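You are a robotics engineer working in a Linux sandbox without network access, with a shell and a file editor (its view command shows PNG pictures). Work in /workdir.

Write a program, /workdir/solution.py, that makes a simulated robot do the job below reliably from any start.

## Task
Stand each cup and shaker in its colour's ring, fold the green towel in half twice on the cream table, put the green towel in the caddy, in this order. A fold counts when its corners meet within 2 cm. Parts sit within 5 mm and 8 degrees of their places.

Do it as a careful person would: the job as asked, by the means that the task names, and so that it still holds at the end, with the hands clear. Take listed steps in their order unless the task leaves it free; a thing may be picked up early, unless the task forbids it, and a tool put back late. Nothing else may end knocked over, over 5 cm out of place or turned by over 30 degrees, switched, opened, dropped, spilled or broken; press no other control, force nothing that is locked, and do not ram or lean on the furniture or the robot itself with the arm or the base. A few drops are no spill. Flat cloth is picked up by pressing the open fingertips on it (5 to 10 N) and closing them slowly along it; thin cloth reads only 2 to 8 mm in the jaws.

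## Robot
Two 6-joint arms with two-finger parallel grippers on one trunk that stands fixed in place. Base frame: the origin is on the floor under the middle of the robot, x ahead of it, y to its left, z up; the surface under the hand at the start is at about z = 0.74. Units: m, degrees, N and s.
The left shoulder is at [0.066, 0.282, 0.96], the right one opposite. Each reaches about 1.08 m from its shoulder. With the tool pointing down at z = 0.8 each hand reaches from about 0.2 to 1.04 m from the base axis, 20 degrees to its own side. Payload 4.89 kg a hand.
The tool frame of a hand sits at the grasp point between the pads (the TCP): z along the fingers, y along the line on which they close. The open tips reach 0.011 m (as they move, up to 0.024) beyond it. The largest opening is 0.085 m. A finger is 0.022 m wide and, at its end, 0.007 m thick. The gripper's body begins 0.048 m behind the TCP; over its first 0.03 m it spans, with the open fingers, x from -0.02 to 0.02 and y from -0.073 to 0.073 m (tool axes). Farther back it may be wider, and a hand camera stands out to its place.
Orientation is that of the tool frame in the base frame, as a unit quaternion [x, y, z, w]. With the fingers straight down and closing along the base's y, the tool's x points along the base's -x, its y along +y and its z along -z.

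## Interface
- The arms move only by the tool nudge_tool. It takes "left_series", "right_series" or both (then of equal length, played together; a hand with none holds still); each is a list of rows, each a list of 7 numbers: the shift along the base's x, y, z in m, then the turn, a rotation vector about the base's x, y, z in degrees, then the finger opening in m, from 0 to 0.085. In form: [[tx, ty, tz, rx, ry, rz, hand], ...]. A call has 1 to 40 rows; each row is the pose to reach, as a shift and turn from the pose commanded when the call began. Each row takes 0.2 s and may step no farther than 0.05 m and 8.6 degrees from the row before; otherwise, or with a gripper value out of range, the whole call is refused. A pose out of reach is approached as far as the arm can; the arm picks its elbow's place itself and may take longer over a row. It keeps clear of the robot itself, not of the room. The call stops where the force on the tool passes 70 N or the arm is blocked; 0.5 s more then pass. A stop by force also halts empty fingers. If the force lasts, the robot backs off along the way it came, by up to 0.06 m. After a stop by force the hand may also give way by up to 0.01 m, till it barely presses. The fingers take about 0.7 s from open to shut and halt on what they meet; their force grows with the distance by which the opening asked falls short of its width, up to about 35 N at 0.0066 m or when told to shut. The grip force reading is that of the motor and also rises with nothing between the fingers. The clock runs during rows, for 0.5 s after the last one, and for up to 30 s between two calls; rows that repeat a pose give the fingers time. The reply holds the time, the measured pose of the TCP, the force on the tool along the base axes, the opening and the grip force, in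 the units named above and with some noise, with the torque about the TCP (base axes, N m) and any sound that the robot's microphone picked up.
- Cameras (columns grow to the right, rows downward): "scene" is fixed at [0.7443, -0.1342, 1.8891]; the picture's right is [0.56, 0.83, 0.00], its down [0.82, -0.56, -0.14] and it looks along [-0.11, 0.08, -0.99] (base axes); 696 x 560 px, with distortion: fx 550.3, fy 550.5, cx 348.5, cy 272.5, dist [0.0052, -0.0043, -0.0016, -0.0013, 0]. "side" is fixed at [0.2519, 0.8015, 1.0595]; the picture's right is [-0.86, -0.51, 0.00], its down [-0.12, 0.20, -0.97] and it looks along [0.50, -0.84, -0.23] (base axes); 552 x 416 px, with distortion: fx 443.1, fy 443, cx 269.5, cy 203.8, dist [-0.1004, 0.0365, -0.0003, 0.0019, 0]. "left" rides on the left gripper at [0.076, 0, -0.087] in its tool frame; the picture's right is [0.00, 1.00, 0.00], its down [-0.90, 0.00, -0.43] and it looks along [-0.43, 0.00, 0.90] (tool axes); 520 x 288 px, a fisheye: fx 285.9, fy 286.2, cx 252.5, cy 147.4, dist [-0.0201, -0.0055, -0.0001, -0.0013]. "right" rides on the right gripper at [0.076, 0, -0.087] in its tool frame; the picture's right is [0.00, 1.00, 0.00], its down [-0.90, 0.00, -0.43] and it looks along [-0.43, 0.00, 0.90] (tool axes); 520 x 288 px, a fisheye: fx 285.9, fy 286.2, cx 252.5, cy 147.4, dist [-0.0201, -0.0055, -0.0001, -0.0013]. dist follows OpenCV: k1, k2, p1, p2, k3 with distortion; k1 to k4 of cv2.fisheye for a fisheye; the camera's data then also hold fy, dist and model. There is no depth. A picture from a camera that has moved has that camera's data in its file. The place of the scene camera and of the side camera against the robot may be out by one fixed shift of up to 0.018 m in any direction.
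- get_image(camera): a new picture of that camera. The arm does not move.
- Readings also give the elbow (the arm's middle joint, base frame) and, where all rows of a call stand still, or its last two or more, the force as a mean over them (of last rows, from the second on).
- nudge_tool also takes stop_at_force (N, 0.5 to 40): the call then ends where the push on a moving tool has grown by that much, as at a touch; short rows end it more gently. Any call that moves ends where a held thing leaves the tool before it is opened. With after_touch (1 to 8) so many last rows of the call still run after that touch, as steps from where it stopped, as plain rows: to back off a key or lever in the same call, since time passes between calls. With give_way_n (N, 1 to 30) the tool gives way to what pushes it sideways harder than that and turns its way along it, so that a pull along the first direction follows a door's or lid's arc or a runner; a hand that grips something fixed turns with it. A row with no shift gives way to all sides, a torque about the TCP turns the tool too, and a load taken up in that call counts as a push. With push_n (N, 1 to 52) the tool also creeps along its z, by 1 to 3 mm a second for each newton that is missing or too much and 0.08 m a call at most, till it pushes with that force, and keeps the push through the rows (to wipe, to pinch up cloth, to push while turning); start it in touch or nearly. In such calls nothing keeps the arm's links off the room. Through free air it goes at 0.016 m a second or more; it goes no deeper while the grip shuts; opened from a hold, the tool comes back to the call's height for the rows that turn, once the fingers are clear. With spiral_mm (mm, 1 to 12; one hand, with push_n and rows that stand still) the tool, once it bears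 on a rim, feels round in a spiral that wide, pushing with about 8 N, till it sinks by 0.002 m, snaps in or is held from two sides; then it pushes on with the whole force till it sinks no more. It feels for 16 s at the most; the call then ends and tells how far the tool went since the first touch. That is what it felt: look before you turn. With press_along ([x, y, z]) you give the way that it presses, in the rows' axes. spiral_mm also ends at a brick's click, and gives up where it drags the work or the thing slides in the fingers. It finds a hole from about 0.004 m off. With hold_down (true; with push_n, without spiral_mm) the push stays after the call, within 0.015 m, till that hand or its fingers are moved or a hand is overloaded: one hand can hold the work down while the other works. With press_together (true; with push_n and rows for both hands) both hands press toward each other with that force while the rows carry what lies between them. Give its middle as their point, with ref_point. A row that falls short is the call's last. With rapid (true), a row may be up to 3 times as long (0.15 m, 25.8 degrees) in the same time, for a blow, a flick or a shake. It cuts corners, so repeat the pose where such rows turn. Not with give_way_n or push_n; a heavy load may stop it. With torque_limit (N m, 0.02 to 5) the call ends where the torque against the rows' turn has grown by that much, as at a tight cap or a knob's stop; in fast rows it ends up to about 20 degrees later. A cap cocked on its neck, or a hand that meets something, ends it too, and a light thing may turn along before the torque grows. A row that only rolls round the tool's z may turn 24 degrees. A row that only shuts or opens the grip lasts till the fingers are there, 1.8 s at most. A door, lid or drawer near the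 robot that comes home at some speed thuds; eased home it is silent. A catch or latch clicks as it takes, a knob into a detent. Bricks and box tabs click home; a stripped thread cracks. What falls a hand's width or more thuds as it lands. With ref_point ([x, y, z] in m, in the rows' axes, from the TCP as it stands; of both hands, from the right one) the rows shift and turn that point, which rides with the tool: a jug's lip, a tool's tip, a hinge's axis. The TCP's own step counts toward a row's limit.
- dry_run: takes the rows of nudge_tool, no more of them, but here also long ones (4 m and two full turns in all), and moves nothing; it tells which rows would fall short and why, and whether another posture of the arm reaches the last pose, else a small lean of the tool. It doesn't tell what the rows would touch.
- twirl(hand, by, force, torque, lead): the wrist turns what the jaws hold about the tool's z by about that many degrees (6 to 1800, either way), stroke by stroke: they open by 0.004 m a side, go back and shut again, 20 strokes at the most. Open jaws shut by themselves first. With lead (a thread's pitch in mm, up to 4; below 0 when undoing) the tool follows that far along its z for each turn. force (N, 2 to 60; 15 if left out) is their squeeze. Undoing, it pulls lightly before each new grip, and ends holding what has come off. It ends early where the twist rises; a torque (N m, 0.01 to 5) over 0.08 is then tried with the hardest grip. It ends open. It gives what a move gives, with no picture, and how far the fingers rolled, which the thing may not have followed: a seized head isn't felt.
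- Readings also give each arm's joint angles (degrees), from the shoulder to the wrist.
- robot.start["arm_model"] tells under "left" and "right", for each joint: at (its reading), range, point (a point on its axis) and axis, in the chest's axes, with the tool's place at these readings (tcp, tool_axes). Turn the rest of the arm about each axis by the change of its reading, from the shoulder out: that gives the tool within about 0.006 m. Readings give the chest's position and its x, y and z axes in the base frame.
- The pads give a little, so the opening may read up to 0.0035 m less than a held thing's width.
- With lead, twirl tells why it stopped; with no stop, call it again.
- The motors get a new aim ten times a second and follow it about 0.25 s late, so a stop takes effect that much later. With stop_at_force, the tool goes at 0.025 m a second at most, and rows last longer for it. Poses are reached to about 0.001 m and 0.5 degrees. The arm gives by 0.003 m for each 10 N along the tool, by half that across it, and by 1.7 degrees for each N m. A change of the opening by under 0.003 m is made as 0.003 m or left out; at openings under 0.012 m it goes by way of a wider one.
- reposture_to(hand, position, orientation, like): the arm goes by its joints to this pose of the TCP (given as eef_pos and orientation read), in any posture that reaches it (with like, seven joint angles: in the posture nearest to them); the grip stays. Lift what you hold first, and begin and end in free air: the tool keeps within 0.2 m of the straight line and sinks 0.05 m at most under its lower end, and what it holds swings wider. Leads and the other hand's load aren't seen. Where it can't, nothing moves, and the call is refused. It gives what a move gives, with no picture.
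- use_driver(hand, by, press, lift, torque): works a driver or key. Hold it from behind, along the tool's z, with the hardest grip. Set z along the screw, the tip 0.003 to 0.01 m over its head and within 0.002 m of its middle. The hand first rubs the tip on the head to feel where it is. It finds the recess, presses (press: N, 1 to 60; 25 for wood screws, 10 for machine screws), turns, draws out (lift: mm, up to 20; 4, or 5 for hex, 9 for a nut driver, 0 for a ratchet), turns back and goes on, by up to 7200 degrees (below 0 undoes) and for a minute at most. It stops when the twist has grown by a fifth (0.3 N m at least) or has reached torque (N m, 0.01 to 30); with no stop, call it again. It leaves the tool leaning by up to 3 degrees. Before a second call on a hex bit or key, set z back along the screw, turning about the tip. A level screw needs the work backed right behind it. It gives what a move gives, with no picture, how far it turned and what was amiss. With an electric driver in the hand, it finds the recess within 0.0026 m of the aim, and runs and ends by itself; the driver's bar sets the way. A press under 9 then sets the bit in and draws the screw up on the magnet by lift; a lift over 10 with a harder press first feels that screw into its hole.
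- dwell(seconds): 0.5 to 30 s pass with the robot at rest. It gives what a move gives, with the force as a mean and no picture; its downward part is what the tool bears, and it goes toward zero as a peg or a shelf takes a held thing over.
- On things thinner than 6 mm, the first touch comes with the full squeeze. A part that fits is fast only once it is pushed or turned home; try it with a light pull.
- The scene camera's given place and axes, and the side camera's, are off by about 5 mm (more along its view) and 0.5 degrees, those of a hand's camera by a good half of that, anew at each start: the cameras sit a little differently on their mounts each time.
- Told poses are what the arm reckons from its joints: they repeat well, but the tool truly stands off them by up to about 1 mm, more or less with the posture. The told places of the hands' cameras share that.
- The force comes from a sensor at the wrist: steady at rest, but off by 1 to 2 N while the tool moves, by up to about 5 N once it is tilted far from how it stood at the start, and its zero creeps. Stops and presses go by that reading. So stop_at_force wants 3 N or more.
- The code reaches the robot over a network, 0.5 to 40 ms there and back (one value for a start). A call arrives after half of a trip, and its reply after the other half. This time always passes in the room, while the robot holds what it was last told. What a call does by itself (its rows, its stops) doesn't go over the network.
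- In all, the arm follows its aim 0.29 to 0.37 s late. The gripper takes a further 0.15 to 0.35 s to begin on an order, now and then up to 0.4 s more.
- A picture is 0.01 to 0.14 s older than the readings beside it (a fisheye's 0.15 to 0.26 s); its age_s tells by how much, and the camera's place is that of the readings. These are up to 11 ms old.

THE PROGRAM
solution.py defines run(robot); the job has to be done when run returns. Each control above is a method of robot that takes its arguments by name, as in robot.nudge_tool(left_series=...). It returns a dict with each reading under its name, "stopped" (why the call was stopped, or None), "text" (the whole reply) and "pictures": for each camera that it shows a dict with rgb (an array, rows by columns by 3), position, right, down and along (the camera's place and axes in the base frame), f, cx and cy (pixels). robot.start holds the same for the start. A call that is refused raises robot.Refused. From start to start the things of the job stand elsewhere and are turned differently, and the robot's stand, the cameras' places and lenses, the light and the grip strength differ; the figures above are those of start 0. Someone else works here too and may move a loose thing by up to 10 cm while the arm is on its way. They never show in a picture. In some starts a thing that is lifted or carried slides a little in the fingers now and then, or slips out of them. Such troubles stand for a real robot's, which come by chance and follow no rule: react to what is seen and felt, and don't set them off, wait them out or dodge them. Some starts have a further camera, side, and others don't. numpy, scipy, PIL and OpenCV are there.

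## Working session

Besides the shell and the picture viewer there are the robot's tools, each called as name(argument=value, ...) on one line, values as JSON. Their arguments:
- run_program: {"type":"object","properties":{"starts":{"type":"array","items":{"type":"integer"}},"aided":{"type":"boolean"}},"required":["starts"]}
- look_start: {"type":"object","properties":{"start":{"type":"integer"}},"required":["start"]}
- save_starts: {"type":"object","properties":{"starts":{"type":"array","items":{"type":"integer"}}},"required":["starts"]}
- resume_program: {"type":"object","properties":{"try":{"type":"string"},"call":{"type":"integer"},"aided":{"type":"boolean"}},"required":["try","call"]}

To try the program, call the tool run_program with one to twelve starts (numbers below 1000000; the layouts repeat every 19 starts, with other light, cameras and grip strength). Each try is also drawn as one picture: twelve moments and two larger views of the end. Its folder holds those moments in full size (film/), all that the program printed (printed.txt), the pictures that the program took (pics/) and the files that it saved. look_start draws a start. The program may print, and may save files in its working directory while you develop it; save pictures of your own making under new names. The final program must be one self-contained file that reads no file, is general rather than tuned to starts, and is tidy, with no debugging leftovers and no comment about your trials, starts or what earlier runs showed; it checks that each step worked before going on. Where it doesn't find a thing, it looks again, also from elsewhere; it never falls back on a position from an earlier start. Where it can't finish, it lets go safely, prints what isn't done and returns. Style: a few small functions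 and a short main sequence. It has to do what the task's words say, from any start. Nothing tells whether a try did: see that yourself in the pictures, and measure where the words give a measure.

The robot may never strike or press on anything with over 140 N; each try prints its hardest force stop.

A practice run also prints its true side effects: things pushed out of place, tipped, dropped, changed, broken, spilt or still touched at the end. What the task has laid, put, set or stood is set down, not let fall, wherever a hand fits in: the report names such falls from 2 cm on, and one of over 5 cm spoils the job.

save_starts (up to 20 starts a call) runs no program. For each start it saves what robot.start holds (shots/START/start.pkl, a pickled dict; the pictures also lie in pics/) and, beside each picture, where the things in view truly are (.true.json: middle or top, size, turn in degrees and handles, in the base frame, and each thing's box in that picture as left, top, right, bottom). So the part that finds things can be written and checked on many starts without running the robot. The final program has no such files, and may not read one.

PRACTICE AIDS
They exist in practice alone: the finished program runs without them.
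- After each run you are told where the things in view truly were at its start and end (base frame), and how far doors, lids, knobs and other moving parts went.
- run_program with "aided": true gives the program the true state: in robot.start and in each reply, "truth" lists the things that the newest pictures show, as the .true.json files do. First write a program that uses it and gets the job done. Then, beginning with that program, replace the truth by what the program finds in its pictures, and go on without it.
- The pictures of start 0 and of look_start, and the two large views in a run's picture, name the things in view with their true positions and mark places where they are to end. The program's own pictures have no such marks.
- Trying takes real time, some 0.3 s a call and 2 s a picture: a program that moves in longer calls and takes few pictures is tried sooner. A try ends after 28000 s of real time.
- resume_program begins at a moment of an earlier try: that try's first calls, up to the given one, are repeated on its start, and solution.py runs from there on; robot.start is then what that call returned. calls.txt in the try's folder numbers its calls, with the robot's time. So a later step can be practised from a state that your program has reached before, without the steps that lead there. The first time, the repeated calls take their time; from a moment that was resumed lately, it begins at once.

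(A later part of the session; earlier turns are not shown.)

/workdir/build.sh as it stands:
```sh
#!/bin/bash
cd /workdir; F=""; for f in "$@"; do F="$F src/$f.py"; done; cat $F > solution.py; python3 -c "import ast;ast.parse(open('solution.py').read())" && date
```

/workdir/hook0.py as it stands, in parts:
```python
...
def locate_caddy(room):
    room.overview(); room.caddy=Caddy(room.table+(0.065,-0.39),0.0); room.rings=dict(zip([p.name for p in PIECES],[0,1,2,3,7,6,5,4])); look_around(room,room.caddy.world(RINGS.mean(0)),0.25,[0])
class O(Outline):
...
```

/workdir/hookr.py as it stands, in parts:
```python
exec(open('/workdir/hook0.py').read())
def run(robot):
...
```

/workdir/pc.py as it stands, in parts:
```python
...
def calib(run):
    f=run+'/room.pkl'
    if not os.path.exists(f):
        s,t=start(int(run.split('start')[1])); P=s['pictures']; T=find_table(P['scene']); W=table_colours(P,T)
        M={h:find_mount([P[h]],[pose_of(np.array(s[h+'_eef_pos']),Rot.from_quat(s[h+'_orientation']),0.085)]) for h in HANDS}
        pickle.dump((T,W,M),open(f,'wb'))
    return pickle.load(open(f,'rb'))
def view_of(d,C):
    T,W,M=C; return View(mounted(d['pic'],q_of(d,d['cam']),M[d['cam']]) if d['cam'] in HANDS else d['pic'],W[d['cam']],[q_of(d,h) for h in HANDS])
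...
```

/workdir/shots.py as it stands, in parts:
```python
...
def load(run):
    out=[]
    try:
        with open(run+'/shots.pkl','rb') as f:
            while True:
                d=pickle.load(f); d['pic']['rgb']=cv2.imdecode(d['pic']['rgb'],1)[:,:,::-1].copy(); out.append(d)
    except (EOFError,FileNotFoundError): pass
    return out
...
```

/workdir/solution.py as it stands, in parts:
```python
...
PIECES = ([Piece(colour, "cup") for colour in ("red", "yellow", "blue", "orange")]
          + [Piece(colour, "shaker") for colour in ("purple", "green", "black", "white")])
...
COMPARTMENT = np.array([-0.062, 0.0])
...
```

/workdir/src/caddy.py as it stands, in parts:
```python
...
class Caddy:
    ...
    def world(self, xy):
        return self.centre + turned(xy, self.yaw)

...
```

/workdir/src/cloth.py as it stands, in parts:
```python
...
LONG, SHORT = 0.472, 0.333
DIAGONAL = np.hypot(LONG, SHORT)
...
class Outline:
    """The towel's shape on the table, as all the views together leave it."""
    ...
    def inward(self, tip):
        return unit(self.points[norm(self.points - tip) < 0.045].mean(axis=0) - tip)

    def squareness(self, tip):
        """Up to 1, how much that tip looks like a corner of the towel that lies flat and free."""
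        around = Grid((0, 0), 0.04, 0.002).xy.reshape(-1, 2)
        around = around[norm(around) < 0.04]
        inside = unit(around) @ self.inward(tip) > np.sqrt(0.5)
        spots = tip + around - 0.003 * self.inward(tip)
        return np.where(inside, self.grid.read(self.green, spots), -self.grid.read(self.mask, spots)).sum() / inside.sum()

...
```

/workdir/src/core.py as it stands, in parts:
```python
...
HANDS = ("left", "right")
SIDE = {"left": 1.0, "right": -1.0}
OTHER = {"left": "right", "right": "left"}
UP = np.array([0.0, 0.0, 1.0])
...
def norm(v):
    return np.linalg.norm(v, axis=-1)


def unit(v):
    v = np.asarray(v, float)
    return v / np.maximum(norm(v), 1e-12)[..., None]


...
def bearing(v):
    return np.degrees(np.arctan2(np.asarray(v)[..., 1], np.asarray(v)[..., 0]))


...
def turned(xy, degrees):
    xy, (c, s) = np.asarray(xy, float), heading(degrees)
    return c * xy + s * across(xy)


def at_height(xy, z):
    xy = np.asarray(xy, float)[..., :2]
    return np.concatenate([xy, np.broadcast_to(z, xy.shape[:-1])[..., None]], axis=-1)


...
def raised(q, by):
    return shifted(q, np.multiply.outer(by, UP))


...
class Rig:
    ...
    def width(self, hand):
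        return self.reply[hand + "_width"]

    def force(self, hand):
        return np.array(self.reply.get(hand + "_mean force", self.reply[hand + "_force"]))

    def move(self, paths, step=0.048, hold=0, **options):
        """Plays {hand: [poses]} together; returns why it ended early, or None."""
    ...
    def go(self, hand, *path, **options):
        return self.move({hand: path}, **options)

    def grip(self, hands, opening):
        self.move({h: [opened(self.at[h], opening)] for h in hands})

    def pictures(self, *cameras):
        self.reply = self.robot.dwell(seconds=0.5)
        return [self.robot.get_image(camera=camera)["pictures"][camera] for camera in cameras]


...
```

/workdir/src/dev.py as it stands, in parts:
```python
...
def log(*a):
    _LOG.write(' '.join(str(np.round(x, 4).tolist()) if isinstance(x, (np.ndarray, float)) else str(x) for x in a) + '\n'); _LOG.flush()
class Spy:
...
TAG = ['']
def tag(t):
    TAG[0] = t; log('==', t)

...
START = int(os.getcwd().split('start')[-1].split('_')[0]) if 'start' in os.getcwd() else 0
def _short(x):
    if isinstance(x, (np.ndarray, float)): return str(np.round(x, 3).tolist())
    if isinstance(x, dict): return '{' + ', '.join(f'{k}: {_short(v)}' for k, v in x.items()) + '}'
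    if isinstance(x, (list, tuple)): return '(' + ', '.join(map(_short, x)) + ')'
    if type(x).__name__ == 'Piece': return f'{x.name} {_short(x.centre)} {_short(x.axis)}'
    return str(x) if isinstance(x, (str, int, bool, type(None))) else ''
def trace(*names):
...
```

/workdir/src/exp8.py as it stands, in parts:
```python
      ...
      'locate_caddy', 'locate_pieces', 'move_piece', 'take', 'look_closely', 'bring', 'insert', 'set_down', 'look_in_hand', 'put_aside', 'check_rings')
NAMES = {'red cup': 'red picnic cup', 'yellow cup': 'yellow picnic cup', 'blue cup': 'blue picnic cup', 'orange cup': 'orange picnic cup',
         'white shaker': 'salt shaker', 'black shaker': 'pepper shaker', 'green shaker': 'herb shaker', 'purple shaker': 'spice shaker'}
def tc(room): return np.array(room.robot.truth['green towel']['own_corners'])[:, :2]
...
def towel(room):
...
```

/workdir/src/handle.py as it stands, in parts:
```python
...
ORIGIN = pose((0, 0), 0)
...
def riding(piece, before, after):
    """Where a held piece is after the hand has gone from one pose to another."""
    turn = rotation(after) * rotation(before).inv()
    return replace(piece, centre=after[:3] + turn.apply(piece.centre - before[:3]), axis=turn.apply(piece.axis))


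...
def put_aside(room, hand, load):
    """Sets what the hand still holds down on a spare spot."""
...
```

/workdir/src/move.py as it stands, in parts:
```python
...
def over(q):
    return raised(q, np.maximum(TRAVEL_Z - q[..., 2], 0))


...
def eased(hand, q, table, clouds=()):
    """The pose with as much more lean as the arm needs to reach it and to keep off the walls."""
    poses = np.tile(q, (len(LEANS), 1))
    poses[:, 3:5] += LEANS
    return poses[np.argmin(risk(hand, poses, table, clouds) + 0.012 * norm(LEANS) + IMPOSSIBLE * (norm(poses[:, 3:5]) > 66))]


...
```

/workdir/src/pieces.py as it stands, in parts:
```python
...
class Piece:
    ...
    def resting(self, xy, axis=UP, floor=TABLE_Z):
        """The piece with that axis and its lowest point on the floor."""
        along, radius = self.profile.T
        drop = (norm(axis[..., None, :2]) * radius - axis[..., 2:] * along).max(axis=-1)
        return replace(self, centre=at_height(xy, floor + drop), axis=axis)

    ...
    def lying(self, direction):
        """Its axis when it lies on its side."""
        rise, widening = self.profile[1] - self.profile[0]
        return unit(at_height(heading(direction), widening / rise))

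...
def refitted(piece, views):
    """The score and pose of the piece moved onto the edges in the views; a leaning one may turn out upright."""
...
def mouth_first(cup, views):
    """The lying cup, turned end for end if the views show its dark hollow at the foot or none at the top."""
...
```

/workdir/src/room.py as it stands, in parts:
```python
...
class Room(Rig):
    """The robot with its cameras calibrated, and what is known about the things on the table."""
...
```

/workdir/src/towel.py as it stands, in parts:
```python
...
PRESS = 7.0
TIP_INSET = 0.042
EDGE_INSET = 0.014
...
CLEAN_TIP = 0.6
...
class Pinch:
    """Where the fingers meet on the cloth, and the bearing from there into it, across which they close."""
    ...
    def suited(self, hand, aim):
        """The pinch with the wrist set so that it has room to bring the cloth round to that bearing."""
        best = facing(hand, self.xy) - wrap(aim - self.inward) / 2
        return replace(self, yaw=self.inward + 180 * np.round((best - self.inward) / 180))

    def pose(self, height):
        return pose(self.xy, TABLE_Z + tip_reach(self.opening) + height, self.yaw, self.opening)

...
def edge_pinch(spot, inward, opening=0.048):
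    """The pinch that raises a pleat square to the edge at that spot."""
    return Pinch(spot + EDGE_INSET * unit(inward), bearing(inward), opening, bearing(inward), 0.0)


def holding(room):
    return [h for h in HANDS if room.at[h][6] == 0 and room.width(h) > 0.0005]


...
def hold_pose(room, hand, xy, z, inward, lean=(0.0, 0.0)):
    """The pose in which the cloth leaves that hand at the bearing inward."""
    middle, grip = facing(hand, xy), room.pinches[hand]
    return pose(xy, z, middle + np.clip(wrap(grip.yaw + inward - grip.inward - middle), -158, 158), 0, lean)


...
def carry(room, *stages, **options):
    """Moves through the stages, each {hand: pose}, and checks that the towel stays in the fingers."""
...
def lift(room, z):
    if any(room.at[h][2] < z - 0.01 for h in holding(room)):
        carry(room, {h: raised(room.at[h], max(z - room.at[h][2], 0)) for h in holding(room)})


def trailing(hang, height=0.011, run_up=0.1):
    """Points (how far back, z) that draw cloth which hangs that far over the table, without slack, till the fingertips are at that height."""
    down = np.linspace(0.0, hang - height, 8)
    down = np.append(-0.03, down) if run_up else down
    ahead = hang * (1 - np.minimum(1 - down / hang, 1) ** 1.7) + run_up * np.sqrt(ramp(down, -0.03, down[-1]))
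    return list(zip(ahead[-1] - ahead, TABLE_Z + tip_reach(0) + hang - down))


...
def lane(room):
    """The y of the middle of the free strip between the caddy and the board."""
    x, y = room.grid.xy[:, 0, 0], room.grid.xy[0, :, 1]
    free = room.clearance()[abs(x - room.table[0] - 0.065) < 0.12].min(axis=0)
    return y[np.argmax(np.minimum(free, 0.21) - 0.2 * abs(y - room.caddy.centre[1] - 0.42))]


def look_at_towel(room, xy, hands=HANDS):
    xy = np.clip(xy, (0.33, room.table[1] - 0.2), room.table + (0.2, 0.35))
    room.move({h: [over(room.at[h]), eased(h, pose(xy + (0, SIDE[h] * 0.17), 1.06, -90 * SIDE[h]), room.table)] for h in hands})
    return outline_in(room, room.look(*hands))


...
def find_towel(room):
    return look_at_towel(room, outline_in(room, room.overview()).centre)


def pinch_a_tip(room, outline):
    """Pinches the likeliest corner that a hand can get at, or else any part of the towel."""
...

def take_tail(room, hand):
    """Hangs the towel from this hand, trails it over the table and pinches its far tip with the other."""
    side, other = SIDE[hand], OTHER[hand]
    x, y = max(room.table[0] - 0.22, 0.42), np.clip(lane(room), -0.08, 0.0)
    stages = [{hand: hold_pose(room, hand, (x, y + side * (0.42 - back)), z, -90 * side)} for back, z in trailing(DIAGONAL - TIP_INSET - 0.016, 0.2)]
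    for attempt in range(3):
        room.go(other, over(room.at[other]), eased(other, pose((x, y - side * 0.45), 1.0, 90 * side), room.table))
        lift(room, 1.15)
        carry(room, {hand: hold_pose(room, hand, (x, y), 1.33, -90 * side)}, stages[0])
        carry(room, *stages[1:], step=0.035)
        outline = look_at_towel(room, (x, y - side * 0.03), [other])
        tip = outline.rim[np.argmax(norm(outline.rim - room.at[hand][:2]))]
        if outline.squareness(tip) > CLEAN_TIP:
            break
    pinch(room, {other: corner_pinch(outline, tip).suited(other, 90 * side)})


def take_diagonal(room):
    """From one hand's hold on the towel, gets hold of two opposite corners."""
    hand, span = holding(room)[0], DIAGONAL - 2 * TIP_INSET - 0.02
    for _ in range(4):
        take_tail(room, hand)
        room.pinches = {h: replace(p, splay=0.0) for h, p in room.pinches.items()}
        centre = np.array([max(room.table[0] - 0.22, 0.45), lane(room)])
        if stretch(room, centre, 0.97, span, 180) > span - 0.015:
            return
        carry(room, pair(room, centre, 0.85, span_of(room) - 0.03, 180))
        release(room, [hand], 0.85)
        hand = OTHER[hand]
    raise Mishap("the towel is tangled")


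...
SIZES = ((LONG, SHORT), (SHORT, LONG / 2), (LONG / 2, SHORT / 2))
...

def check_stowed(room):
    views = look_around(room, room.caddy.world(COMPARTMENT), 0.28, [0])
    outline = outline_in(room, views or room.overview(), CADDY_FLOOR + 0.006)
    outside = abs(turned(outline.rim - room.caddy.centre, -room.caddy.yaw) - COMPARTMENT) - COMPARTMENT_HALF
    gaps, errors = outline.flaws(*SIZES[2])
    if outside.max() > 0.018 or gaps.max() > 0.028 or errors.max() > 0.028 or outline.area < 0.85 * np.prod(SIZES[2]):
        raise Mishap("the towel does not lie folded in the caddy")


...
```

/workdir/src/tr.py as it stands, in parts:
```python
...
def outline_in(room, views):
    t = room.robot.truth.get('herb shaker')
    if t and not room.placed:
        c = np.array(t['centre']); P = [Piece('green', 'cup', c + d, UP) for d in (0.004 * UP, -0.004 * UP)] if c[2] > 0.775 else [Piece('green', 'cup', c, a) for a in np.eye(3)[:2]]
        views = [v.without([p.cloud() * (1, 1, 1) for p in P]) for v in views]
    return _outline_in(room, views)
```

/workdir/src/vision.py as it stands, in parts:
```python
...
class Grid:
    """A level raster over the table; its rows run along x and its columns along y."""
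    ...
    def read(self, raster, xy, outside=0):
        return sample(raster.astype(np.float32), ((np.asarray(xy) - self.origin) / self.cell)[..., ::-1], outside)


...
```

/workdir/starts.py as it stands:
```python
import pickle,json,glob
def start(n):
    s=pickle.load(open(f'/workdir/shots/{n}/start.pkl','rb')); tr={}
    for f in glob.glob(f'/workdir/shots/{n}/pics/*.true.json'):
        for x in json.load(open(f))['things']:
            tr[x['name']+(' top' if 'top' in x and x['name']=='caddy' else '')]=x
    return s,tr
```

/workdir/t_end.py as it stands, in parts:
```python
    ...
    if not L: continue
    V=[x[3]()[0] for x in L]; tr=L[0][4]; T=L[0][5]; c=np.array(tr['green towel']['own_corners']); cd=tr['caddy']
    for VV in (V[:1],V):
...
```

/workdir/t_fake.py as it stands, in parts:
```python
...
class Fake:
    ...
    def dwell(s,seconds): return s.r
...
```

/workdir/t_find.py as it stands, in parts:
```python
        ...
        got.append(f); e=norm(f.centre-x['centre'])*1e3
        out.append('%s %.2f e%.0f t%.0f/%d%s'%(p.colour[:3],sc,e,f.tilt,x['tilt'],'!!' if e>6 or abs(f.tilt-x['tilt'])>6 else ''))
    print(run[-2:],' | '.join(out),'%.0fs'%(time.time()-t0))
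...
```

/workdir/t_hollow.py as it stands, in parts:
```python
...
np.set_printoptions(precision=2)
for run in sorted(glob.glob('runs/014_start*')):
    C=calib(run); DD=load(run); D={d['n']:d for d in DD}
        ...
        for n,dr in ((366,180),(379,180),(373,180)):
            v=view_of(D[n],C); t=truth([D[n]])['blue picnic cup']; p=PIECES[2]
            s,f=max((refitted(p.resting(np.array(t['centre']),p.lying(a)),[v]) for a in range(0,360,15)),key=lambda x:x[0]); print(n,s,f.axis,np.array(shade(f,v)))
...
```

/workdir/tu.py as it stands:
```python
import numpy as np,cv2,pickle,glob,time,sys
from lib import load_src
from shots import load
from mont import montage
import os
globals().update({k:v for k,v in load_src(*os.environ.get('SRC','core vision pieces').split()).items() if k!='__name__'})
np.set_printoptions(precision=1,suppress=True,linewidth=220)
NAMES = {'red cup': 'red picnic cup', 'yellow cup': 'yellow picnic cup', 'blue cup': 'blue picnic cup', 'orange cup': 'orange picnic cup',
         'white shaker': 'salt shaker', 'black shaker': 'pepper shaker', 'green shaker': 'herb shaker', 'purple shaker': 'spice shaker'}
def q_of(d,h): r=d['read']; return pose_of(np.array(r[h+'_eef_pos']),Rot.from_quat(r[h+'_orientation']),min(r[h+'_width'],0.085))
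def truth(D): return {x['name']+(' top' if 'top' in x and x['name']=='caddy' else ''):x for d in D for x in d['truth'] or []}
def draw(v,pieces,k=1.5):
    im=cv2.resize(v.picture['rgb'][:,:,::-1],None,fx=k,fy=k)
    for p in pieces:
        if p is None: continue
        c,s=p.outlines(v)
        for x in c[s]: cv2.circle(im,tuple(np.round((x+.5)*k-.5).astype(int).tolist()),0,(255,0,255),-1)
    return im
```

```bash
cd /workdir; cat > t_time.py <<'E'
import re,glob,sys
from collections import defaultdict
S=defaultdict(float);R=defaultdict(float);N=defaultdict(int); runs=sorted(glob.glob('runs/'+sys.argv[1]))
for run in runs:
    t=r=0; tag=''; k=0
    for l in open(run+'/log.txt'):
        if l.startswith('=='): tag=l.split()[1].split('/')[-1]; N[tag]+=1
        if l.startswith('=>'): tag='after '+l.split()[1]
        m=re.search(r't=([\d.]+) real=(\d+)',l)
        if m: S[tag]+=float(m[1])-t; R[tag]+=float(m[2])-r; t,r=float(m[1]),float(m[2])
    print(run,t,r,open(run+'/log.txt').read().count('/move_piece  '),open(run+'/log.txt').read().count('!! move_piece'))
for k in sorted(S,key=lambda k:-R[k]): print('%-25s n %.1f sim %.0f real %.0f'%(k,N[k]/len(runs),S[k]/len(runs),R[k]/len(runs)))
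E
python3 t_time.py '014_start*'; sed -n '/== P\/move_piece/,$p' runs/014_start0/log.txt | sed -n '1,50p' | cut -c1-170
```

```text
runs/014_start0 884.1 2111.0 13 3
runs/014_start1 1388.7 3297.0 14 2
runs/014_start10 1524.1 3562.0 20 9
runs/014_start11 1194.4 2386.0 13 3
runs/014_start2 966.9 2751.0 8 1
runs/014_start3 954.3 2707.0 7 1
runs/014_start4 1164.2 2915.0 11 2
runs/014_start5 1584.2 3788.0 15 4
runs/014_start6 1058.3 2986.0 9 1
runs/014_start7 1108.9 2721.0 11 1
runs/014_start8 1085.0 2743.0 11 1
runs/014_start9 1055.3 2216.0 11 2
pinch                     n 9.3 sim 190 real 700
locate_pieces             n 13.9 sim 308 real 460
take_tail                 n 4.2 sim 76 real 354
after stretch             n 0.0 sim 73 real 337
stretch                   n 6.3 sim 40 real 192
set_down                  n 11.2 sim 105 real 191
bring                     n 11.5 sim 87 real 154
move_piece                n 11.9 sim 55 real 119
after look_closely        n 0.0 sim 64 real 104
take                      n 11.9 sim 57 real 82
locate_caddy              n 2.1 sim 38 real 58
look_closely              n 23.0 sim 25 real 32
look_in_hand              n 11.2 sim 11 real 17
find_towel                n 1.0 sim 11 real 15
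after lay_by_edge         n 0.0 sim 11 real 15
after lay_by_diagonal     n 0.0 sim 7 real 10
after fold                n 0.0 sim 3 real 4
T                         n 0.3 sim 2 real 3
== P/move_piece  right yellow cup [0.573, 0.392, 0.775] [0.0, 0.0, 1.0] yellow cup [0.842, -0.395, 0.781] [0.0, 0.0, 1.0] [0.569, 0.389, 0.795, -15.91, -15.91, 45.0, 0.07
#19 nudge t=50.2 real=116   | l [0.4199, 0.4513, 1.0] F[0.3, 0.0, 0.5] w0.0853
== P/move_piece/take  right yellow cup [0.573, 0.392, 0.775] [0.0, 0.0, 1.0] [0.569, 0.389, 0.795, -15.91, -15.91, 45.0, 0.079] 
#20 nudge t=54.8 real=121   | r [0.5579, 0.3767, 0.8779] F[-0.1, 0.7, 0.6] w0.0793
== P/move_piece/take/look_closely  right yellow cup [0.573, 0.392, 0.775] [0.0, 0.0, 1.0] 
#21 dwell t=55.8 real=122 {'seconds': 0.5}  | l [0.42, 0.4516, 0.9999] F[0.1, -0.3, -0.5] w0.0853 | r [0.5581, 0.3765, 0.8781] F[-0.1, 0.4, 0.7] w0.0793
#22 pic right P/move_piece/take/look_closely
=> look_closely yellow cup [0.578, 0.393, 0.778] [0.0, 0.0, 1.0]
#23 nudge t=56.8 real=127   | r [0.5675, 0.3831, 0.8491] F[-0.7, 0.5, 0.4] w0.0793
#24 nudge t=59.5 real=130 {'stop_at_force': 6}  | r [0.5745, 0.3898, 0.7977] F[0.0, -0.1, 0.6] w0.0793
#25 nudge t=61.8 real=134   | r [0.5745, 0.3898, 0.7978] F[0.1, 0.2, 0.9] w0.0555
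=> take yellow cup [-0.003, 0.0, -0.02] [0.384, -0.0, 0.923]
== P/move_piece/insert  right yellow cup [-0.003, 0.0, -0.02] [0.384, -0.0, 0.923] [0.838, -0.394, 0.801, -21.733, 5.823, -15.0, 0.067] 
== P/move_piece/insert/bring  right yellow cup [-0.003, 0.0, -0.02] [0.384, -0.0, 0.923] [0.838, -0.394, 0.845, -21.733, 5.823, -15.0, 0.067] 
#26 nudge t=67.5 real=145   | r [0.8377, -0.3938, 0.8543] F[0.3, 1.1, -0.4] w0.0555
#27 nudge t=68.5 real=147 {'stop_at_force': 5}  | r [0.8378, -0.3937, 0.8449] F[0.3, 1.0, 0.2] w0.0555
== P/move_piece/insert/look_in_hand  right yellow cup [-0.003, 0.0, -0.02] [0.384, -0.0, 0.923] 
#28 dwell t=69.5 real=149 {'seconds': 0.5}  | l [0.4199, 0.4517, 0.9999] F[0.1, -0.4, 0.1] w0.0853 | r [0.8378, -0.3937, 0.8452] F[0.1, 1.1, 0.1] w0.0555
#29 pic right P/move_piece/insert/look_in_hand
=> look_in_hand (yellow cup [-0.003, 0.0, -0.016] [0.385, -0.0, 0.923], )
== P/move_piece/insert/set_down  right yellow cup [-0.003, 0.0, -0.016] [0.385, -0.0, 0.923] yellow cup [0.843, -0.394, 0.781] [0.0, 0.0, 1.0] 
#30 nudge t=70.9 real=153   | r [0.8398, -0.3925, 0.8453] F[0.3, 0.9, -0.4] w0.0555
#31 nudge t=74.0 real=158 {'stop_at_force': 4} stopped in row 13 (right hand): the force on the tool changed by as much as was asked; the | r [0.8403, -0.3925, 0.8156] F[
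#32 nudge t=78.6 real=168 {'push_n': 8, 'spiral_mm': 4, 'press_along': [0, 0, -1]} stopped in row 3 (right hand): it sank and bears again, or is held from two sides; the 
#33 nudge t=79.8 real=170 {'stop_at_force': 4} stopped in row 3 (right hand): the force on the tool changed by as much as was asked; the  | r [0.841, -0.3925, 0.7957] F[0
#34 nudge t=80.8 real=172   | r [0.841, -0.3925, 0.7956] F[0.2, 0.9, 0.1] w0.0668
#35 nudge t=81.9 real=173   | r [0.8246, -0.3885, 0.8779] F[0.3, 0.9, -1.0] w0.0668
== P/move_piece/look_closely  right yellow cup [0.843, -0.394, 0.781] [0.0, 0.0, 1.0] 
#36 dwell t=82.9 real=175 {'seconds': 0.5}  | l [0.4199, 0.4518, 0.9999] F[-0.2, -0.1, 0.5] w0.0853 | r [0.8247, -0.3881, 0.8788] F[0.1, 0.6, -0.7] w0.0668
#37 pic right P/move_piece/look_closely
=> look_closely yellow cup [0.841, -0.392, 0.78] [0.0, 0.0, 1.0]
== P/locate_pieces  None 
== P/move_piece  right orange cup [0.659, 0.391, 0.775] [0.0, 0.0, 1.0] orange cup [0.843, -0.534, 0.781] [0.0, 0.0, 1.0] [0.657, 0.384, 0.793, -9.706, -36.222, 75.0, 0.0
== P/move_piece/take  right orange cup [0.659, 0.391, 0.775] [0.0, 0.0, 1.0] [0.657, 0.384, 0.793, -9.706, -36.222, 75.0, 0.079] 
#38 nudge t=90.4 real=187   | r [0.6506, 0.3583, 0.875] F[-0.3, 0.4, 0.9] w0.0795
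== P/move_piece/take/look_closely  right orange cup [0.659, 0.391, 0.775] [0.0, 0.0, 1.0] 
#39 dwell t=91.4 real=189 {'seconds': 0.5}  | l [0.4199, 0.4518, 0.9999] F[-0.8, -0.7, 0.4] w0.0853 | r [0.6506, 0.3583, 0.8751] F[0.3, 0.3, 1.0] w0.0795
#40 pic right P/move_piece/take/look_closely
!! look_closely Mishap the orange cup is not where it was
!! take Mishap the orange cup is not where it was
!! move_piece Mishap the orange cup is not where it was
#41 nudge t=92.3 real=192   | r [0.65, 0.3575, 0.9048] F[0.2, 0.4, 0.3] w0.0795
== P/locate_pieces  [0.651, 0.358] 
#42 nudge t=96.9 real=198   | r [0.4203, -0.3474, 0.9998] F[0.3, 0.5, -0.3] w0.0828
#43 nudge t=101.4 real=204   | l [0.6508, 0.3266, 1.0451] F[-0.3, 0.0, 0.0] w0.0853
#44 dwell t=102.4 real=205 {'seconds': 0.5}  | l [0.6508, 0.3266, 1.0452] F[-0.6, -0.4, 0.2] w0.0853 | r [0.4204, -0.3474, 0.9998] F[0.3, 0.7, 0.0] w0.0828
#45 pic left P/locate_pieces
#46 nudge t=106.8 real=213   | l [0.6184, 0.3588, 1.0447] F[-0.1, -0.5, 0.3] w0.0853
#47 dwell t=107.8 real=214 {'seconds': 0.5}  | l [0.6184, 0.3588, 1.0446] F[-0.3, -0.4, 0.3] w0.0853 | r [0.4204, -0.3474, 0.9998] F[0.1, 0.9, 0.0] w0.0828
#48 pic left P/locate_pieces
```

```bash
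cd /workdir; python3 - <<'E'
s=open('src/towel.py').read()
a=s.index('def take_tail'); b=s.index('def take_diagonal')
s=s[:a]+'''def take_tail(room, hand):
    """Hangs the towel from this hand, trails it over the table and pinches its far tip with the other."""
    side, other = SIDE[hand], OTHER[hand]
    x, y = max(room.table[0] - 0.22, 0.42), np.clip(lane(room), -0.08, 0.0)
    end, path = 0.42, trailing(DIAGONAL - TIP_INSET - 0.016, 0.2)
    for _ in range(3):
        stages = [{hand: hold_pose(room, hand, (x, y + side * (end - back)), z, -90 * side)} for back, z in path]
        room.go(other, over(room.at[other]), eased(other, pose((x, y - side * 0.45), 1.0, 90 * side), room.table))
        lift(room, 1.15)
        carry(room, {hand: hold_pose(room, hand, (x, y), 1.33, -90 * side)}, stages[0])
        carry(room, *stages[1:], step=0.035)
        outline = look_at_towel(room, (x, y - side * 0.03), [other])
        tip = outline.rim[np.argmax(norm(outline.rim - room.at[hand][:2] - (0, 0.12 * side)))]
        if end > 0.3 and norm(tip - room.at[hand][:2]) < 0.27:
            end, path = 0.2, trailing(0.34, 0.04)
        elif outline.squareness(tip) > CLEAN_TIP:
            break
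    pinch(room, {other: corner_pinch(outline, tip).suited(other, 90 * side)})


'''+s[b:]
open('src/towel.py','w').write(s)
E
cat > src/full.py <<'E'

# ---- logging of a whole run (development only)
def mm(x): return np.round(1e3 * np.asarray(x)).astype(int).tolist()
def tc3(room): return np.array(room.robot.truth['green towel']['own_corners']) if 'green towel' in room.robot.truth else np.zeros((4, 3))
def apart(c): return mm([norm(c[i] - c[j]) for i, j in ((0, 1), (2, 3), (0, 3), (1, 2), (0, 2), (1, 3))])
class Enough(Exception): pass
ROOM = []; CUT = [4500]
_print = print
def print(*a): log('PRINT', *a); _print(*a)
_init = Room.__init__
def init(s, robot):
    _init(s, Spy(robot)); ROOM.append(s); pickle.dump((s.table, s.white, s.mount), open('room.pkl', 'wb'))
Room.__init__ = init
_look = Room.look
def look(s, *c):
    if time.time() - _T0 > CUT[0]: raise Enough()
    return _look(s, *c)
Room.look = look
_flaws = Outline.flaws
def flaws(s, long, short):
    r = _flaws(s, long, short); c = tc3(ROOM[0])
    log('STATE', [x[0] for x in SIZES].index(long), TAG[0].split('/')[-1], 'area %.2f' % (s.area / long / short), *map(mm, r), 'true', apart(c), 'z', mm(c[:, 2] - 0.741)); return r
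Outline.flaws = flaws
_turn = turn_abreast
def turn_abreast(room, goal):
    _turn(room, goal)
    if TAG[0].endswith('/fold'):
        room.pictures('scene'); c = tc3(room); m = (room.at['left'][:3] + room.at['right'][:3]) / 2
        way = bearing(room.at['left'] - room.at['right']) - 90
        log('NOTE hang', [mm(np.append(turned(p[:2] - m[:2], -way), p[2] - m[2])) for p in c])
_release = release
def release(room, hands, *a):
    if TAG[0].endswith('/fold'):
        room.pictures('scene', *HANDS); c = tc3(room); m = (room.at['left'][:2] + room.at['right'][:2]) / 2; way = bearing(room.at['left'] - room.at['right']) - 90
        log('NOTE laid', [mm(np.append(turned(p[:2] - m, -way), p[2] - 0.741)) for p in c], np.round(room.at['left'][3:5]), np.round(room.at['right'][3:5]))
    _release(room, hands, *a)
_stretch = stretch
def stretch(room, *a):
    r = _stretch(room, *a); room.pictures('scene'); c = tc3(room)
    log('NOTE span', r, *[mm(norm(c - room.at[h][:3])) for h in HANDS]); return r
trace('pinch', 'find_towel', 'pinch_a_tip', 'take_tail', 'take_diagonal', 'take_short_edge', 'lay_flat', 'turn_over', 'fold', 'stow', 'check_stowed', 'let_go_of_towel',
      'move_piece', 'take', 'look_closely', 'insert', 'bring', 'look_in_hand', 'set_down', 'put_aside', 'locate_pieces', 'locate_caddy', 'check_rings')
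_stand, _away, _run = stand_pieces, put_towel_away, run
def stand_pieces(room):
    tag('P'); _stand(room); log('PIECES DONE')
_note = Room.note
def note(s, p):
    _note(s, p); log('NOTED', _short(p), p.name in s.placed)
Room.note = note
def put_towel_away(room):
    tag('T'); _away(room); log('TOWEL DONE', apart(tc3(room)), mm(tc3(room) - tc3(room).mean(0)))
def run(robot):
    try: _run(robot); AFTER(ROOM[0])
    except Enough: log('ENOUGH')
def AFTER(room): pass
E
cat > src/exp14.py <<'E'

STARTS = [57, 59, 61, 62, 64, 65, 67, 69, 70, 71, 73, 75]
IDX = STARTS.index(START) if START in STARTS else 0
FOLD_LEANS = ((0, 40)[IDX // 2 % 2], (45, 60)[IDX % 2])
EXTRA = (0.0, 0.005, 0.005)[IDX % 3]
PEEL = [IDX // 3]; NESTED = [False]; LIGHT = [False]
log('VAR', FOLD_LEANS, EXTRA, PEEL)
_half = halving_line
def halving_line(outline, folds):
    s = _half(outline, folds); NESTED[0] = True
    if folds: s['left'] = s['left'] + EXTRA * unit(s['right'] - s['left'])
    return s
_corner = corner_pinch
def corner_pinch(outline, tip):
    room = ROOM[0]; held = holding(room); LIGHT[0] = False
    if not NESTED[0] or (held and norm(tip - room.at[held[0]][:2]) > 0.37): return _corner(outline, tip)
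    v = PEEL[0]; u = outline.inward(tip); LIGHT[0] = 'light' if v == 3 else True
    if v < 2:
        d, inset, w = ((0.035, 0.004, 0.046), (0.03, 0.008, 0.038))[v]
        return edge_pinch(tip + d * turned(u, -45) + (inset - EDGE_INSET) * turned(u, 45), turned(u, 45), w)
    inset, w = ((0.02, 0.038), (0.036, 0.046))[v - 2]
    return Pinch(tip + inset * u, bearing(u), w)
_tips = Outline.tips
def tips(s):
    t = _tips(s)
    if NESTED[0] and TAG[0].endswith('pinch_a_tip'):
        c = tc3(ROOM[0])[:, :2]; t = sorted(t, key=lambda p: norm(c - p).min() - 0.02 * s.squareness(p))
    return t
Outline.tips = tips
_press = press
def press(room, pinches, force=PRESS):
    if LIGHT[0] != 'light': return _press(room, pinches)
    room.move({h: [p.pose(0.025)] for h, p in pinches.items()}, hold=2)
    free = {h: room.force(h)[2] for h in pinches}
    room.move({h: [p.pose(0.0)] for h, p in pinches.items()}, step=0.003, stop_at_force=3)
    for _ in range(8):
        room.reply = room.robot.dwell(seconds=0.5)
        excess = {h: room.force(h)[2] - free[h] - 1.5 for h in pinches}
        if max(map(abs, excess.values())) < 0.6: return
        room.move({h: [raised(room.at[h], 0.0004 * e)] for h, e in excess.items()})
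_pinch = pinch
def pinch(room, pinches):
    was = tc3(room); n = room.robot.n
    try: _pinch(room, pinches)
    finally: light, LIGHT[0] = LIGHT[0], False
    if light:
        h, p = list(pinches.items())[0]; room.go(h, raised(room.at[h], 0.05)); room.pictures('scene', h); c = tc3(room)
        log('PEEL', PEEL[0], 'calls', room.robot.n - n, 'w', mm(room.width(h)), 'before', [mm(np.append(turned(x[:2] - p.xy, -p.inward), x[2] - 0.741)) for x in was], 'z now', mm(c[:, 2] - 0.741))
_short_edge = take_short_edge
def take_short_edge(room):
    NESTED[0] = False; _short_edge(room)
def AFTER(room):
    for _ in range(3):
        log('AGAIN'); put_towel_away(room)
E
./build.sh core vision pieces caddy move plan room handle cloth towel main dev full exp14
cat > hooks.py <<'E'
exec(open('/workdir/hook0.py').read())
def run(robot):
    global look_at_towel, outline_in
    room=Room(robot); locate_caddy(room); room.placed={p.name for p in PIECES}; TAG[0]='T'; board=room.board.copy(); y=lane(room)
    SH=[(LONG-0.054,SHORT),0,None]
    _lat=look_at_towel
    def look_at_towel(room,xy,hands=HANDS):
        try: _lat(room,xy,hands)
        except Mishap: pass
        room.board=board
        o=O(np.array(xy),SH[0],SH[1],room.table); c=np.array(xy)+np.array([turned(np.array(SH[0])*k/2,SH[1]) for k in ((1,1),(-1,1),(-1,-1),(1,-1))])
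        room.robot.note=lambda o:None
        room.robot.truth['green towel']=dict(own_corners=at_height(c,0.741).tolist()); return o
    _l=Room.look; Room.look=lambda s,*c:_l(s)*len(c)
    _ld=fold
    def ld(room,o,folds):
        SH[:]=[SIZES[folds+1],(45,90)[folds]]; return _ld(room,o,folds)
    globals()['fold']=ld; _sp=spread; globals()['spread']=lambda room:np.array([0.62,y])
    _cs=check_stowed
    def cs(room):
        oi=outline_in; globals()['outline_in']=lambda *a:O(room.caddy.world(COMPARTMENT),SIZES[2],90,room.table); _cs(room); globals()['outline_in']=oi
    globals()['check_stowed']=cs
    put_towel_away(room)
    _print(room.reply['t']); 
    globals()['find_towel']=lambda room:O(room.caddy.world(COMPARTMENT),SIZES[2],90,room.table)
    for v in range(4):
        PEEL[0]=v; NESTED[0]=True; SH[:]=[(0.2,0.2),45]
        try: room.grip(HANDS,0.08); pinch_a_tip(room,find_towel(room)); take_diagonal(room)
        except Mishap as e: _print(e)
    [_print('   ',b) for b in BAD[:8]]; os.system("grep -E 'laid|STATE|PEEL|PRINT' log.txt")
E
for n in 0 3 13; do python3 t_fake.py $n "$(cat hooks.py)" 2>&1 | cut -c1-220 | tail -30; done
```

```text
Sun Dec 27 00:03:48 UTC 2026
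STATE 0 T area 0.89 [1, 1, 1, 1] [-54, 1, -54, 1] true [418, 418, 333, 333, 534, 534] z [0, 0, 0, 0]
NOTE laid [[-31, 308, 0], [-326, 12, 0], [-91, -223, 0], [205, 72, 0]] [0.0, 0.0] [0.0, 0.0]
STATE 1 fold area 1.00 [1, 1, 1, 1] [0, 1, 0, 1] true [333, 333, 236, 236, 408, 408] z [0, 0, 0, 0]
NOTE laid [[46, 201, 0], [-189, -34, 0], [-23, -201, 0], [213, 34, 0]] [45.0, 0.0] [45.0, 0.0]
STATE 2 fold area 0.99 [1, 1, 1, 1] [-2, -1, -2, -1] true [236, 236, 166, 166, 289, 289] z [0, 0, 0, 0]
STATE 2 check_stowed area 1.00 [1, 1, 1, 1] [-2, 2, -2, 2] true [236, 236, 166, 166, 289, 289] z [0, 0, 0, 0]
PEEL 0 calls 21 w 2 before [[-161, 457, 0], [-161, 221, 0], [5, 221, 0], [5, 457, 0]] z now [0, 0, 0, 0]
PEEL 1 calls 21 w 2 before [[-142, 503, 0], [-283, 362, 0], [-142, 221, 0], [-1, 362, 0]] z now [0, 0, 0, 0]
PEEL 2 calls 21 w 2 before [[-450, 240, 0], [-450, 40, 0], [-250, 40, 0], [-250, 240, 0]] z now [0, 0, 0, 0]
PEEL 3 calls 25 w 2 before [[-466, 240, 0], [-466, 40, 0], [-266, 40, 0], [-266, 240, 0]] z now [0, 0, 0, 0]
128.3000000000001
STATE 0 T area 0.89 [1, 1, 1, 1] [-54, 1, -54, 1] true [418, 418, 333, 333, 534, 534] z [0, 0, 0, 0]
NOTE laid [[-31, 308, 0], [-326, 12, 0], [-91, -223, 0], [205, 72, 0]] [0.0, 0.0] [0.0, 0.0]
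STATE 1 fold area 1.00 [1, 1, 1, 1] [0, 1, 0, 1] true [333, 333, 236, 236, 408, 408] z [0, 0, 0, 0]
NOTE laid [[46, 201, 0], [-189, -34, 0], [-23, -201, 0], [213, 34, 0]] [45.0, 0.0] [45.0, 0.0]
STATE 2 fold area 0.99 [1, 1, 1, 1] [-2, -1, -2, -1] true [236, 236, 166, 166, 289, 289] z [0, 0, 0, 0]
STATE 2 check_stowed area 1.00 [1, 1, 1, 1] [-2, 2, -2, 2] true [236, 236, 166, 166, 289, 289] z [0, 0, 0, 0]
PEEL 0 calls 21 w 2 before [[-173, 457, 0], [-173, 221, 0], [-7, 221, 0], [-7, 457, 0]] z now [0, 0, 0, 0]
PEEL 1 calls 21 w 2 before [[-148, 515, 0], [-289, 374, 0], [-148, 233, 0], [-7, 374, 0]] z now [0, 0, 0, 0]
PEEL 2 calls 21 w 2 before [[-462, 244, 0], [-462, 44, 0], [-262, 44, 0], [-262, 244, 0]] z now [0, 0, 0, 0]
PEEL 3 calls 25 w 2 before [[-478, 244, 0], [-478, 44, 0], [-278, 44, 0], [-278, 244, 0]] z now [0, 0, 0, 0]
127.7000000000001
STATE 0 T area 0.89 [1, 1, 1, 1] [-54, 1, -54, 1] true [418, 418, 333, 333, 534, 534] z [0, 0, 0, 0]
NOTE laid [[-69, 269, 0], [-365, -27, 0], [-130, -262, 0], [166, 34, 0]] [-7.0, 7.0] [0.0, 0.0]
STATE 1 fold area 1.00 [1, 1, 1, 1] [0, 1, 0, 1] true [333, 333, 236, 236, 408, 408] z [0, 0, 0, 0]
NOTE laid [[46, 201, 0], [-189, -34, 0], [-23, -201, 0], [213, 34, 0]] [45.0, 0.0] [45.0, 0.0]
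STATE 2 fold area 0.99 [1, 1, 1, 1] [-2, 0, -2, 0] true [236, 236, 167, 167, 289, 289] z [0, 0, 0, 0]
STATE 2 check_stowed area 1.00 [1, 1, 1, 1] [-2, 2, -2, 2] true [236, 236, 167, 167, 289, 289] z [0, 0, 0, 0]
PEEL 0 calls 21 w 2 before [[-207, 447, 0], [-207, 211, 0], [-41, 211, 0], [-41, 447, 0]] z now [0, 0, 0, 0]
PEEL 1 calls 21 w 2 before [[-148, 587, 0], [-289, 446, 0], [-148, 305, 0], [-7, 446, 0]] z now [0, 0, 0, 0]
PEEL 2 calls 21 w 2 before [[-513, 295, 0], [-513, 95, 0], [-313, 95, 0], [-313, 295, 0]] z now [0, 0, 0, 0]
PEEL 3 calls 25 w 2 before [[-529, 295, 0], [-529, 95, 0], [-329, 95, 0], [-329, 295, 0]] z now [0, 0, 0, 0]
127.90000000000009
    T/fold left wall 0.256 reach -0.001 0.143 roll 72 [ 6.4e-01 -7.0e-02  9.0e-01  0.0e+00  0.0e+00 -9.0e+01  2.0e-02]
```

```bash
cd /workdir; cat > hooks2.py <<'E'
exec(open('/workdir/hook0.py').read())
NAMES = {'red cup': 'red picnic cup', 'yellow cup': 'yellow picnic cup', 'blue cup': 'blue picnic cup', 'orange cup': 'orange picnic cup','white shaker': 'salt shaker', 'black shaker': 'pepper shaker', 'green shaker': 'herb shaker', 'purple shaker': 'spice shaker'}
def run(robot):
    global find_piece, seen_at, holds, look_in_hand
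    room=Room(robot); tr=room.robot.truth; N=[0]
    def find_piece(p,views,grid,others):
        t=tr[NAMES[p.name]]; return 0.5,p.resting(np.array(t['centre']),UP if t['tilt']<45 else p.lying(t['yaw']))
    _s=seen_at
    def seen_at(p,v,o):
        _s(p,v,o); N[0]+=1; return (0.5 if N[0]!=4 else 0.0),p
    holds=lambda *a:True
    _l=look_in_hand
    def look_in_hand(room,hand,load): return load,_l(room,hand,load)[1]
    stand_pieces(room); put_aside(room,'right',riding(PIECES[0].resting((0.5,0)),pose((0.5,0),0.8),ORIGIN))
    _print(room.reply['t'],room.placed); [_print('   ',b) for b in BAD[:8]]; os.system("grep -c 'move_piece  ' log.txt")
E
for n in 0 5; do python3 t_fake.py $n "$(cat hooks2.py)" 2>&1 | cut -c1-220 | tail -30; done
cat > t_find2.py <<'E'
from pc import *
for run in sorted(glob.glob('runs/014_start*'))[:12]:
    C=calib(run); D=load(run); tr=truth(D[:6]); T=C[0]
    V=[view_of(d,C) for d in D if 'locate_pieces' in d['tag'] and d['cam'] in HANDS][:3]
    got=[]; t0=time.time(); out=[]; G=Grid(T+(0.05,0.35),(0.25,0.25),0.005)
    for p in PIECES:
        sc,f=find_piece(p,V,G,got); x=tr[NAMES[p.name]]
        if sc<0.25: out.append(p.colour+' NONE %.2f'%sc); continue
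        got.append(f); e=norm(f.centre-x['centre'])*1e3
        out.append('%s %.2f e%.0f t%.0f/%d%s'%(p.colour[:3],sc,e,f.tilt,x['tilt'],'!!' if e>6 or abs(f.tilt-x['tilt'])>6 else ''))
    print(run[-2:],' | '.join(out),'%.0fs'%(time.time()-t0))
run='runs/014_start10'; C=calib(run); DD=load(run); D={d['n']:d for d in DD}
for n in (366,373,379):
    v=view_of(D[n],C); t=truth([D[n]])['blue picnic cup']; p=PIECES[2]
    s,f=max((refitted(p.resting(np.array(t['centre']),p.lying(a)),[v]) for a in range(0,360,15)),key=lambda x:x[0])
    print(n,mm(f.axis),mm(mouth_first(f,[v]).axis),mm(mouth_first(replace(f,axis=f.axis*(-1,-1,1)),[v]).axis))
E
python3 t_find2.py
```

```text
Traceback (most recent call last):
  File "/workdir/t_fake.py", line 26, in <module>
    g['run'](f)
    ~~~~~~~~^^^
  File "<string>", line 14, in run
  File "/workdir/solution.py", line 1828, in stand_pieces
    tag('P'); _stand(room); log('PIECES DONE')
              ~~~~~~^^^^^^
  File "/workdir/solution.py", line 1205, in stand_pieces
    moves = [best_move(room, piece, shunned) for piece in room.loose.values()]
             ~~~~~~~~~^^^^^^^^^^^^^^^^^^^^^^
  File "/workdir/solution.py", line 1029, in best_move
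    leaves = {h: [grasps(h, goal, 0.01, room.table, clouds) for goal in goals] for h in HANDS}
                  ~~~~~~^^^^^^^^^^^^^^^^^^^^^^^^^^^^^^^^^^^
  File "/workdir/solution.py", line 843, in grasps
    stages = (q, opened(q, width), raised(q, 0.03), (q + hover(q)) / 2, hover(q), over(q), over(hover(q)))
                                                         ~~~~~^^^
TypeError: hover() missing 1 required positional argument: 'pinches'
Traceback (most recent call last):
  File "/workdir/t_fake.py", line 26, in <module>
    g['run'](f)
    ~~~~~~~~^^^
  File "<string>", line 14, in run
  File "/workdir/solution.py", line 1828, in stand_pieces
    tag('P'); _stand(room); log('PIECES DONE')
              ~~~~~~^^^^^^
  File "/workdir/solution.py", line 1205, in stand_pieces
    moves = [best_move(room, piece, shunned) for piece in room.loose.values()]
             ~~~~~~~~~^^^^^^^^^^^^^^^^^^^^^^
  File "/workdir/solution.py", line 1029, in best_move
    leaves = {h: [grasps(h, goal, 0.01, room.table, clouds) for goal in goals] for h in HANDS}
                  ~~~~~~^^^^^^^^^^^^^^^^^^^^^^^^^^^^^^^^^^^
  File "/workdir/solution.py", line 843, in grasps
    stages = (q, opened(q, width), raised(q, 0.03), (q + hover(q)) / 2, hover(q), over(q), over(hover(q)))
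                                                         ~~~~~^^^
TypeError: hover() missing 1 required positional argument: 'pinches'
t0 red 0.51 e8 t0/0!! | yel 0.39 e9 t0/0!! | blu 0.53 e4 t15/14 | ora 0.48 e8 t0/0!! | pur 0.34 e9 t0/0!! | gre 0.32 e10 t0/0!! | bla 0.30 e10 t0/0!! | whi 0.30 e6 t90/90 21s
t1 red 0.50 e8 t0/0!! | yel 0.44 e9 t0/0!! | blu 0.51 e8 t0/0!! | ora 0.42 e8 t0/0!! | pur 0.39 e8 t0/0!! | gre 0.36 e9 t0/0!! | bla 0.39 e9 t0/0!! | whi 0.32 e9 t0/0!! 21s
10 red 0.46 e9 t0/0!! | yel 0.47 e8 t0/0!! | blu 0.55 e9 t0/0!! | ora 0.48 e8 t0/0!! | pur 0.37 e4 t90/90 | gre 0.34 e9 t0/0!! | bla 0.37 e8 t0/0!! | whi 0.28 e3 t90/90 19s
11 red 0.57 e9 t0/0!! | yel 0.49 e9 t0/0!! | blu 0.62 e11 t0/0!! | ora 0.47 e8 t0/0!! | pur 0.44 e8 t0/0!! | gre 0.40 e8 t0/0!! | bla 0.40 e9 t0/0!! | whi 0.31 e6 t90/90 19s
t2 red 0.49 e8 t0/0!! | yel 0.41 e9 t0/0!! | blu 0.52 e8 t0/0!! | ora 0.48 e8 t0/0!! | pur 0.38 e9 t0/0!! | gre 0.35 e9 t0/0!! | bla 0.37 e3 t0/0 | whi 0.38 e9 t0/0!! 21s
t3 red 0.56 e1 t16/16 | yel 0.49 e2 t18/17 | blu 0.63 e2 t0/0 | ora 0.49 e4 t0/0 | pur 0.43 e1 t90/90 | gre 0.45 e1 t90/90 | bla 0.44 e1 t0/0 | whi 0.33 e2 t0/0 18s
t4 red 0.53 e8 t0/0!! | yel 0.44 e8 t0/0!! | blu 0.56 e9 t0/0!! | ora 0.48 e8 t0/0!! | pur 0.42 e9 t0/0!! | gre 0.34 e1 t0/0 | black NONE 0.10 | whi 0.31 e3 t90/90 18s
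t5 red 0.53 e2 t15/14 | yel 0.46 e8 t0/0!! | blu 0.56 e4 t15/14 | ora 0.50 e8 t0/0!! | pur 0.35 e3 t90/90 | gre 0.37 e6 t90/90 | bla 0.34 e0 t90/90 | whi 0.33 e8 t0/0!! 16s
t6 red 0.59 e8 t0/0!! | yel 0.44 e9 t0/0!! | blu 0.53 e8 t0/0!! | ora 0.46 e8 t0/0!! | pur 0.40 e8 t0/0!! | gre 0.38 e8 t0/0!! | bla 0.41 e5 t0/0 | whi 0.36 e8 t0/0!! 20s
t7 red 0.59 e8 t0/0!! | yel 0.47 e8 t0/0!! | blu 0.67 e5 t18/17 | ora 0.43 e2 t16/15 | pur 0.45 e8 t0/0!! | gre 0.43 e8 t0/0!! | bla 0.35 e5 t90/90 | whi 0.36 e8 t0/0!! 19s
t8 red 0.54 e2 t0/0 | yel 0.45 e8 t0/0!! | blu 0.56 e3 t0/0 | ora 0.42 e1 t18/17 | pur 0.39 e2 t90/90 | gre 0.38 e8 t0/0!! | bla 0.43 e5 t0/0 | whi 0.34 e8 t0/0!! 18s
t9 red 0.54 e8 t0/0!! | yel 0.45 e8 t0/0!! | blu 0.64 e4 t18/17 | ora 0.48 e8 t0/0!! | pur 0.42 e8 t0/0!! | gre 0.35 e8 t0/0!! | bla 0.44 e5 t0/0 | whi 0.37 e8 t0/0!! 20s
366 [-999.8, -11.8, 12.9] [-999.8, -11.8, 12.9] [-999.8, -11.8, 12.9]
373 [-999.9, -6.7, 12.9] [-999.9, -6.7, 12.9] [999.9, 6.7, 12.9]
379 [-999.9, -5.3, 12.9] [-999.9, -5.3, 12.9] [-999.9, -5.3, 12.9]
```

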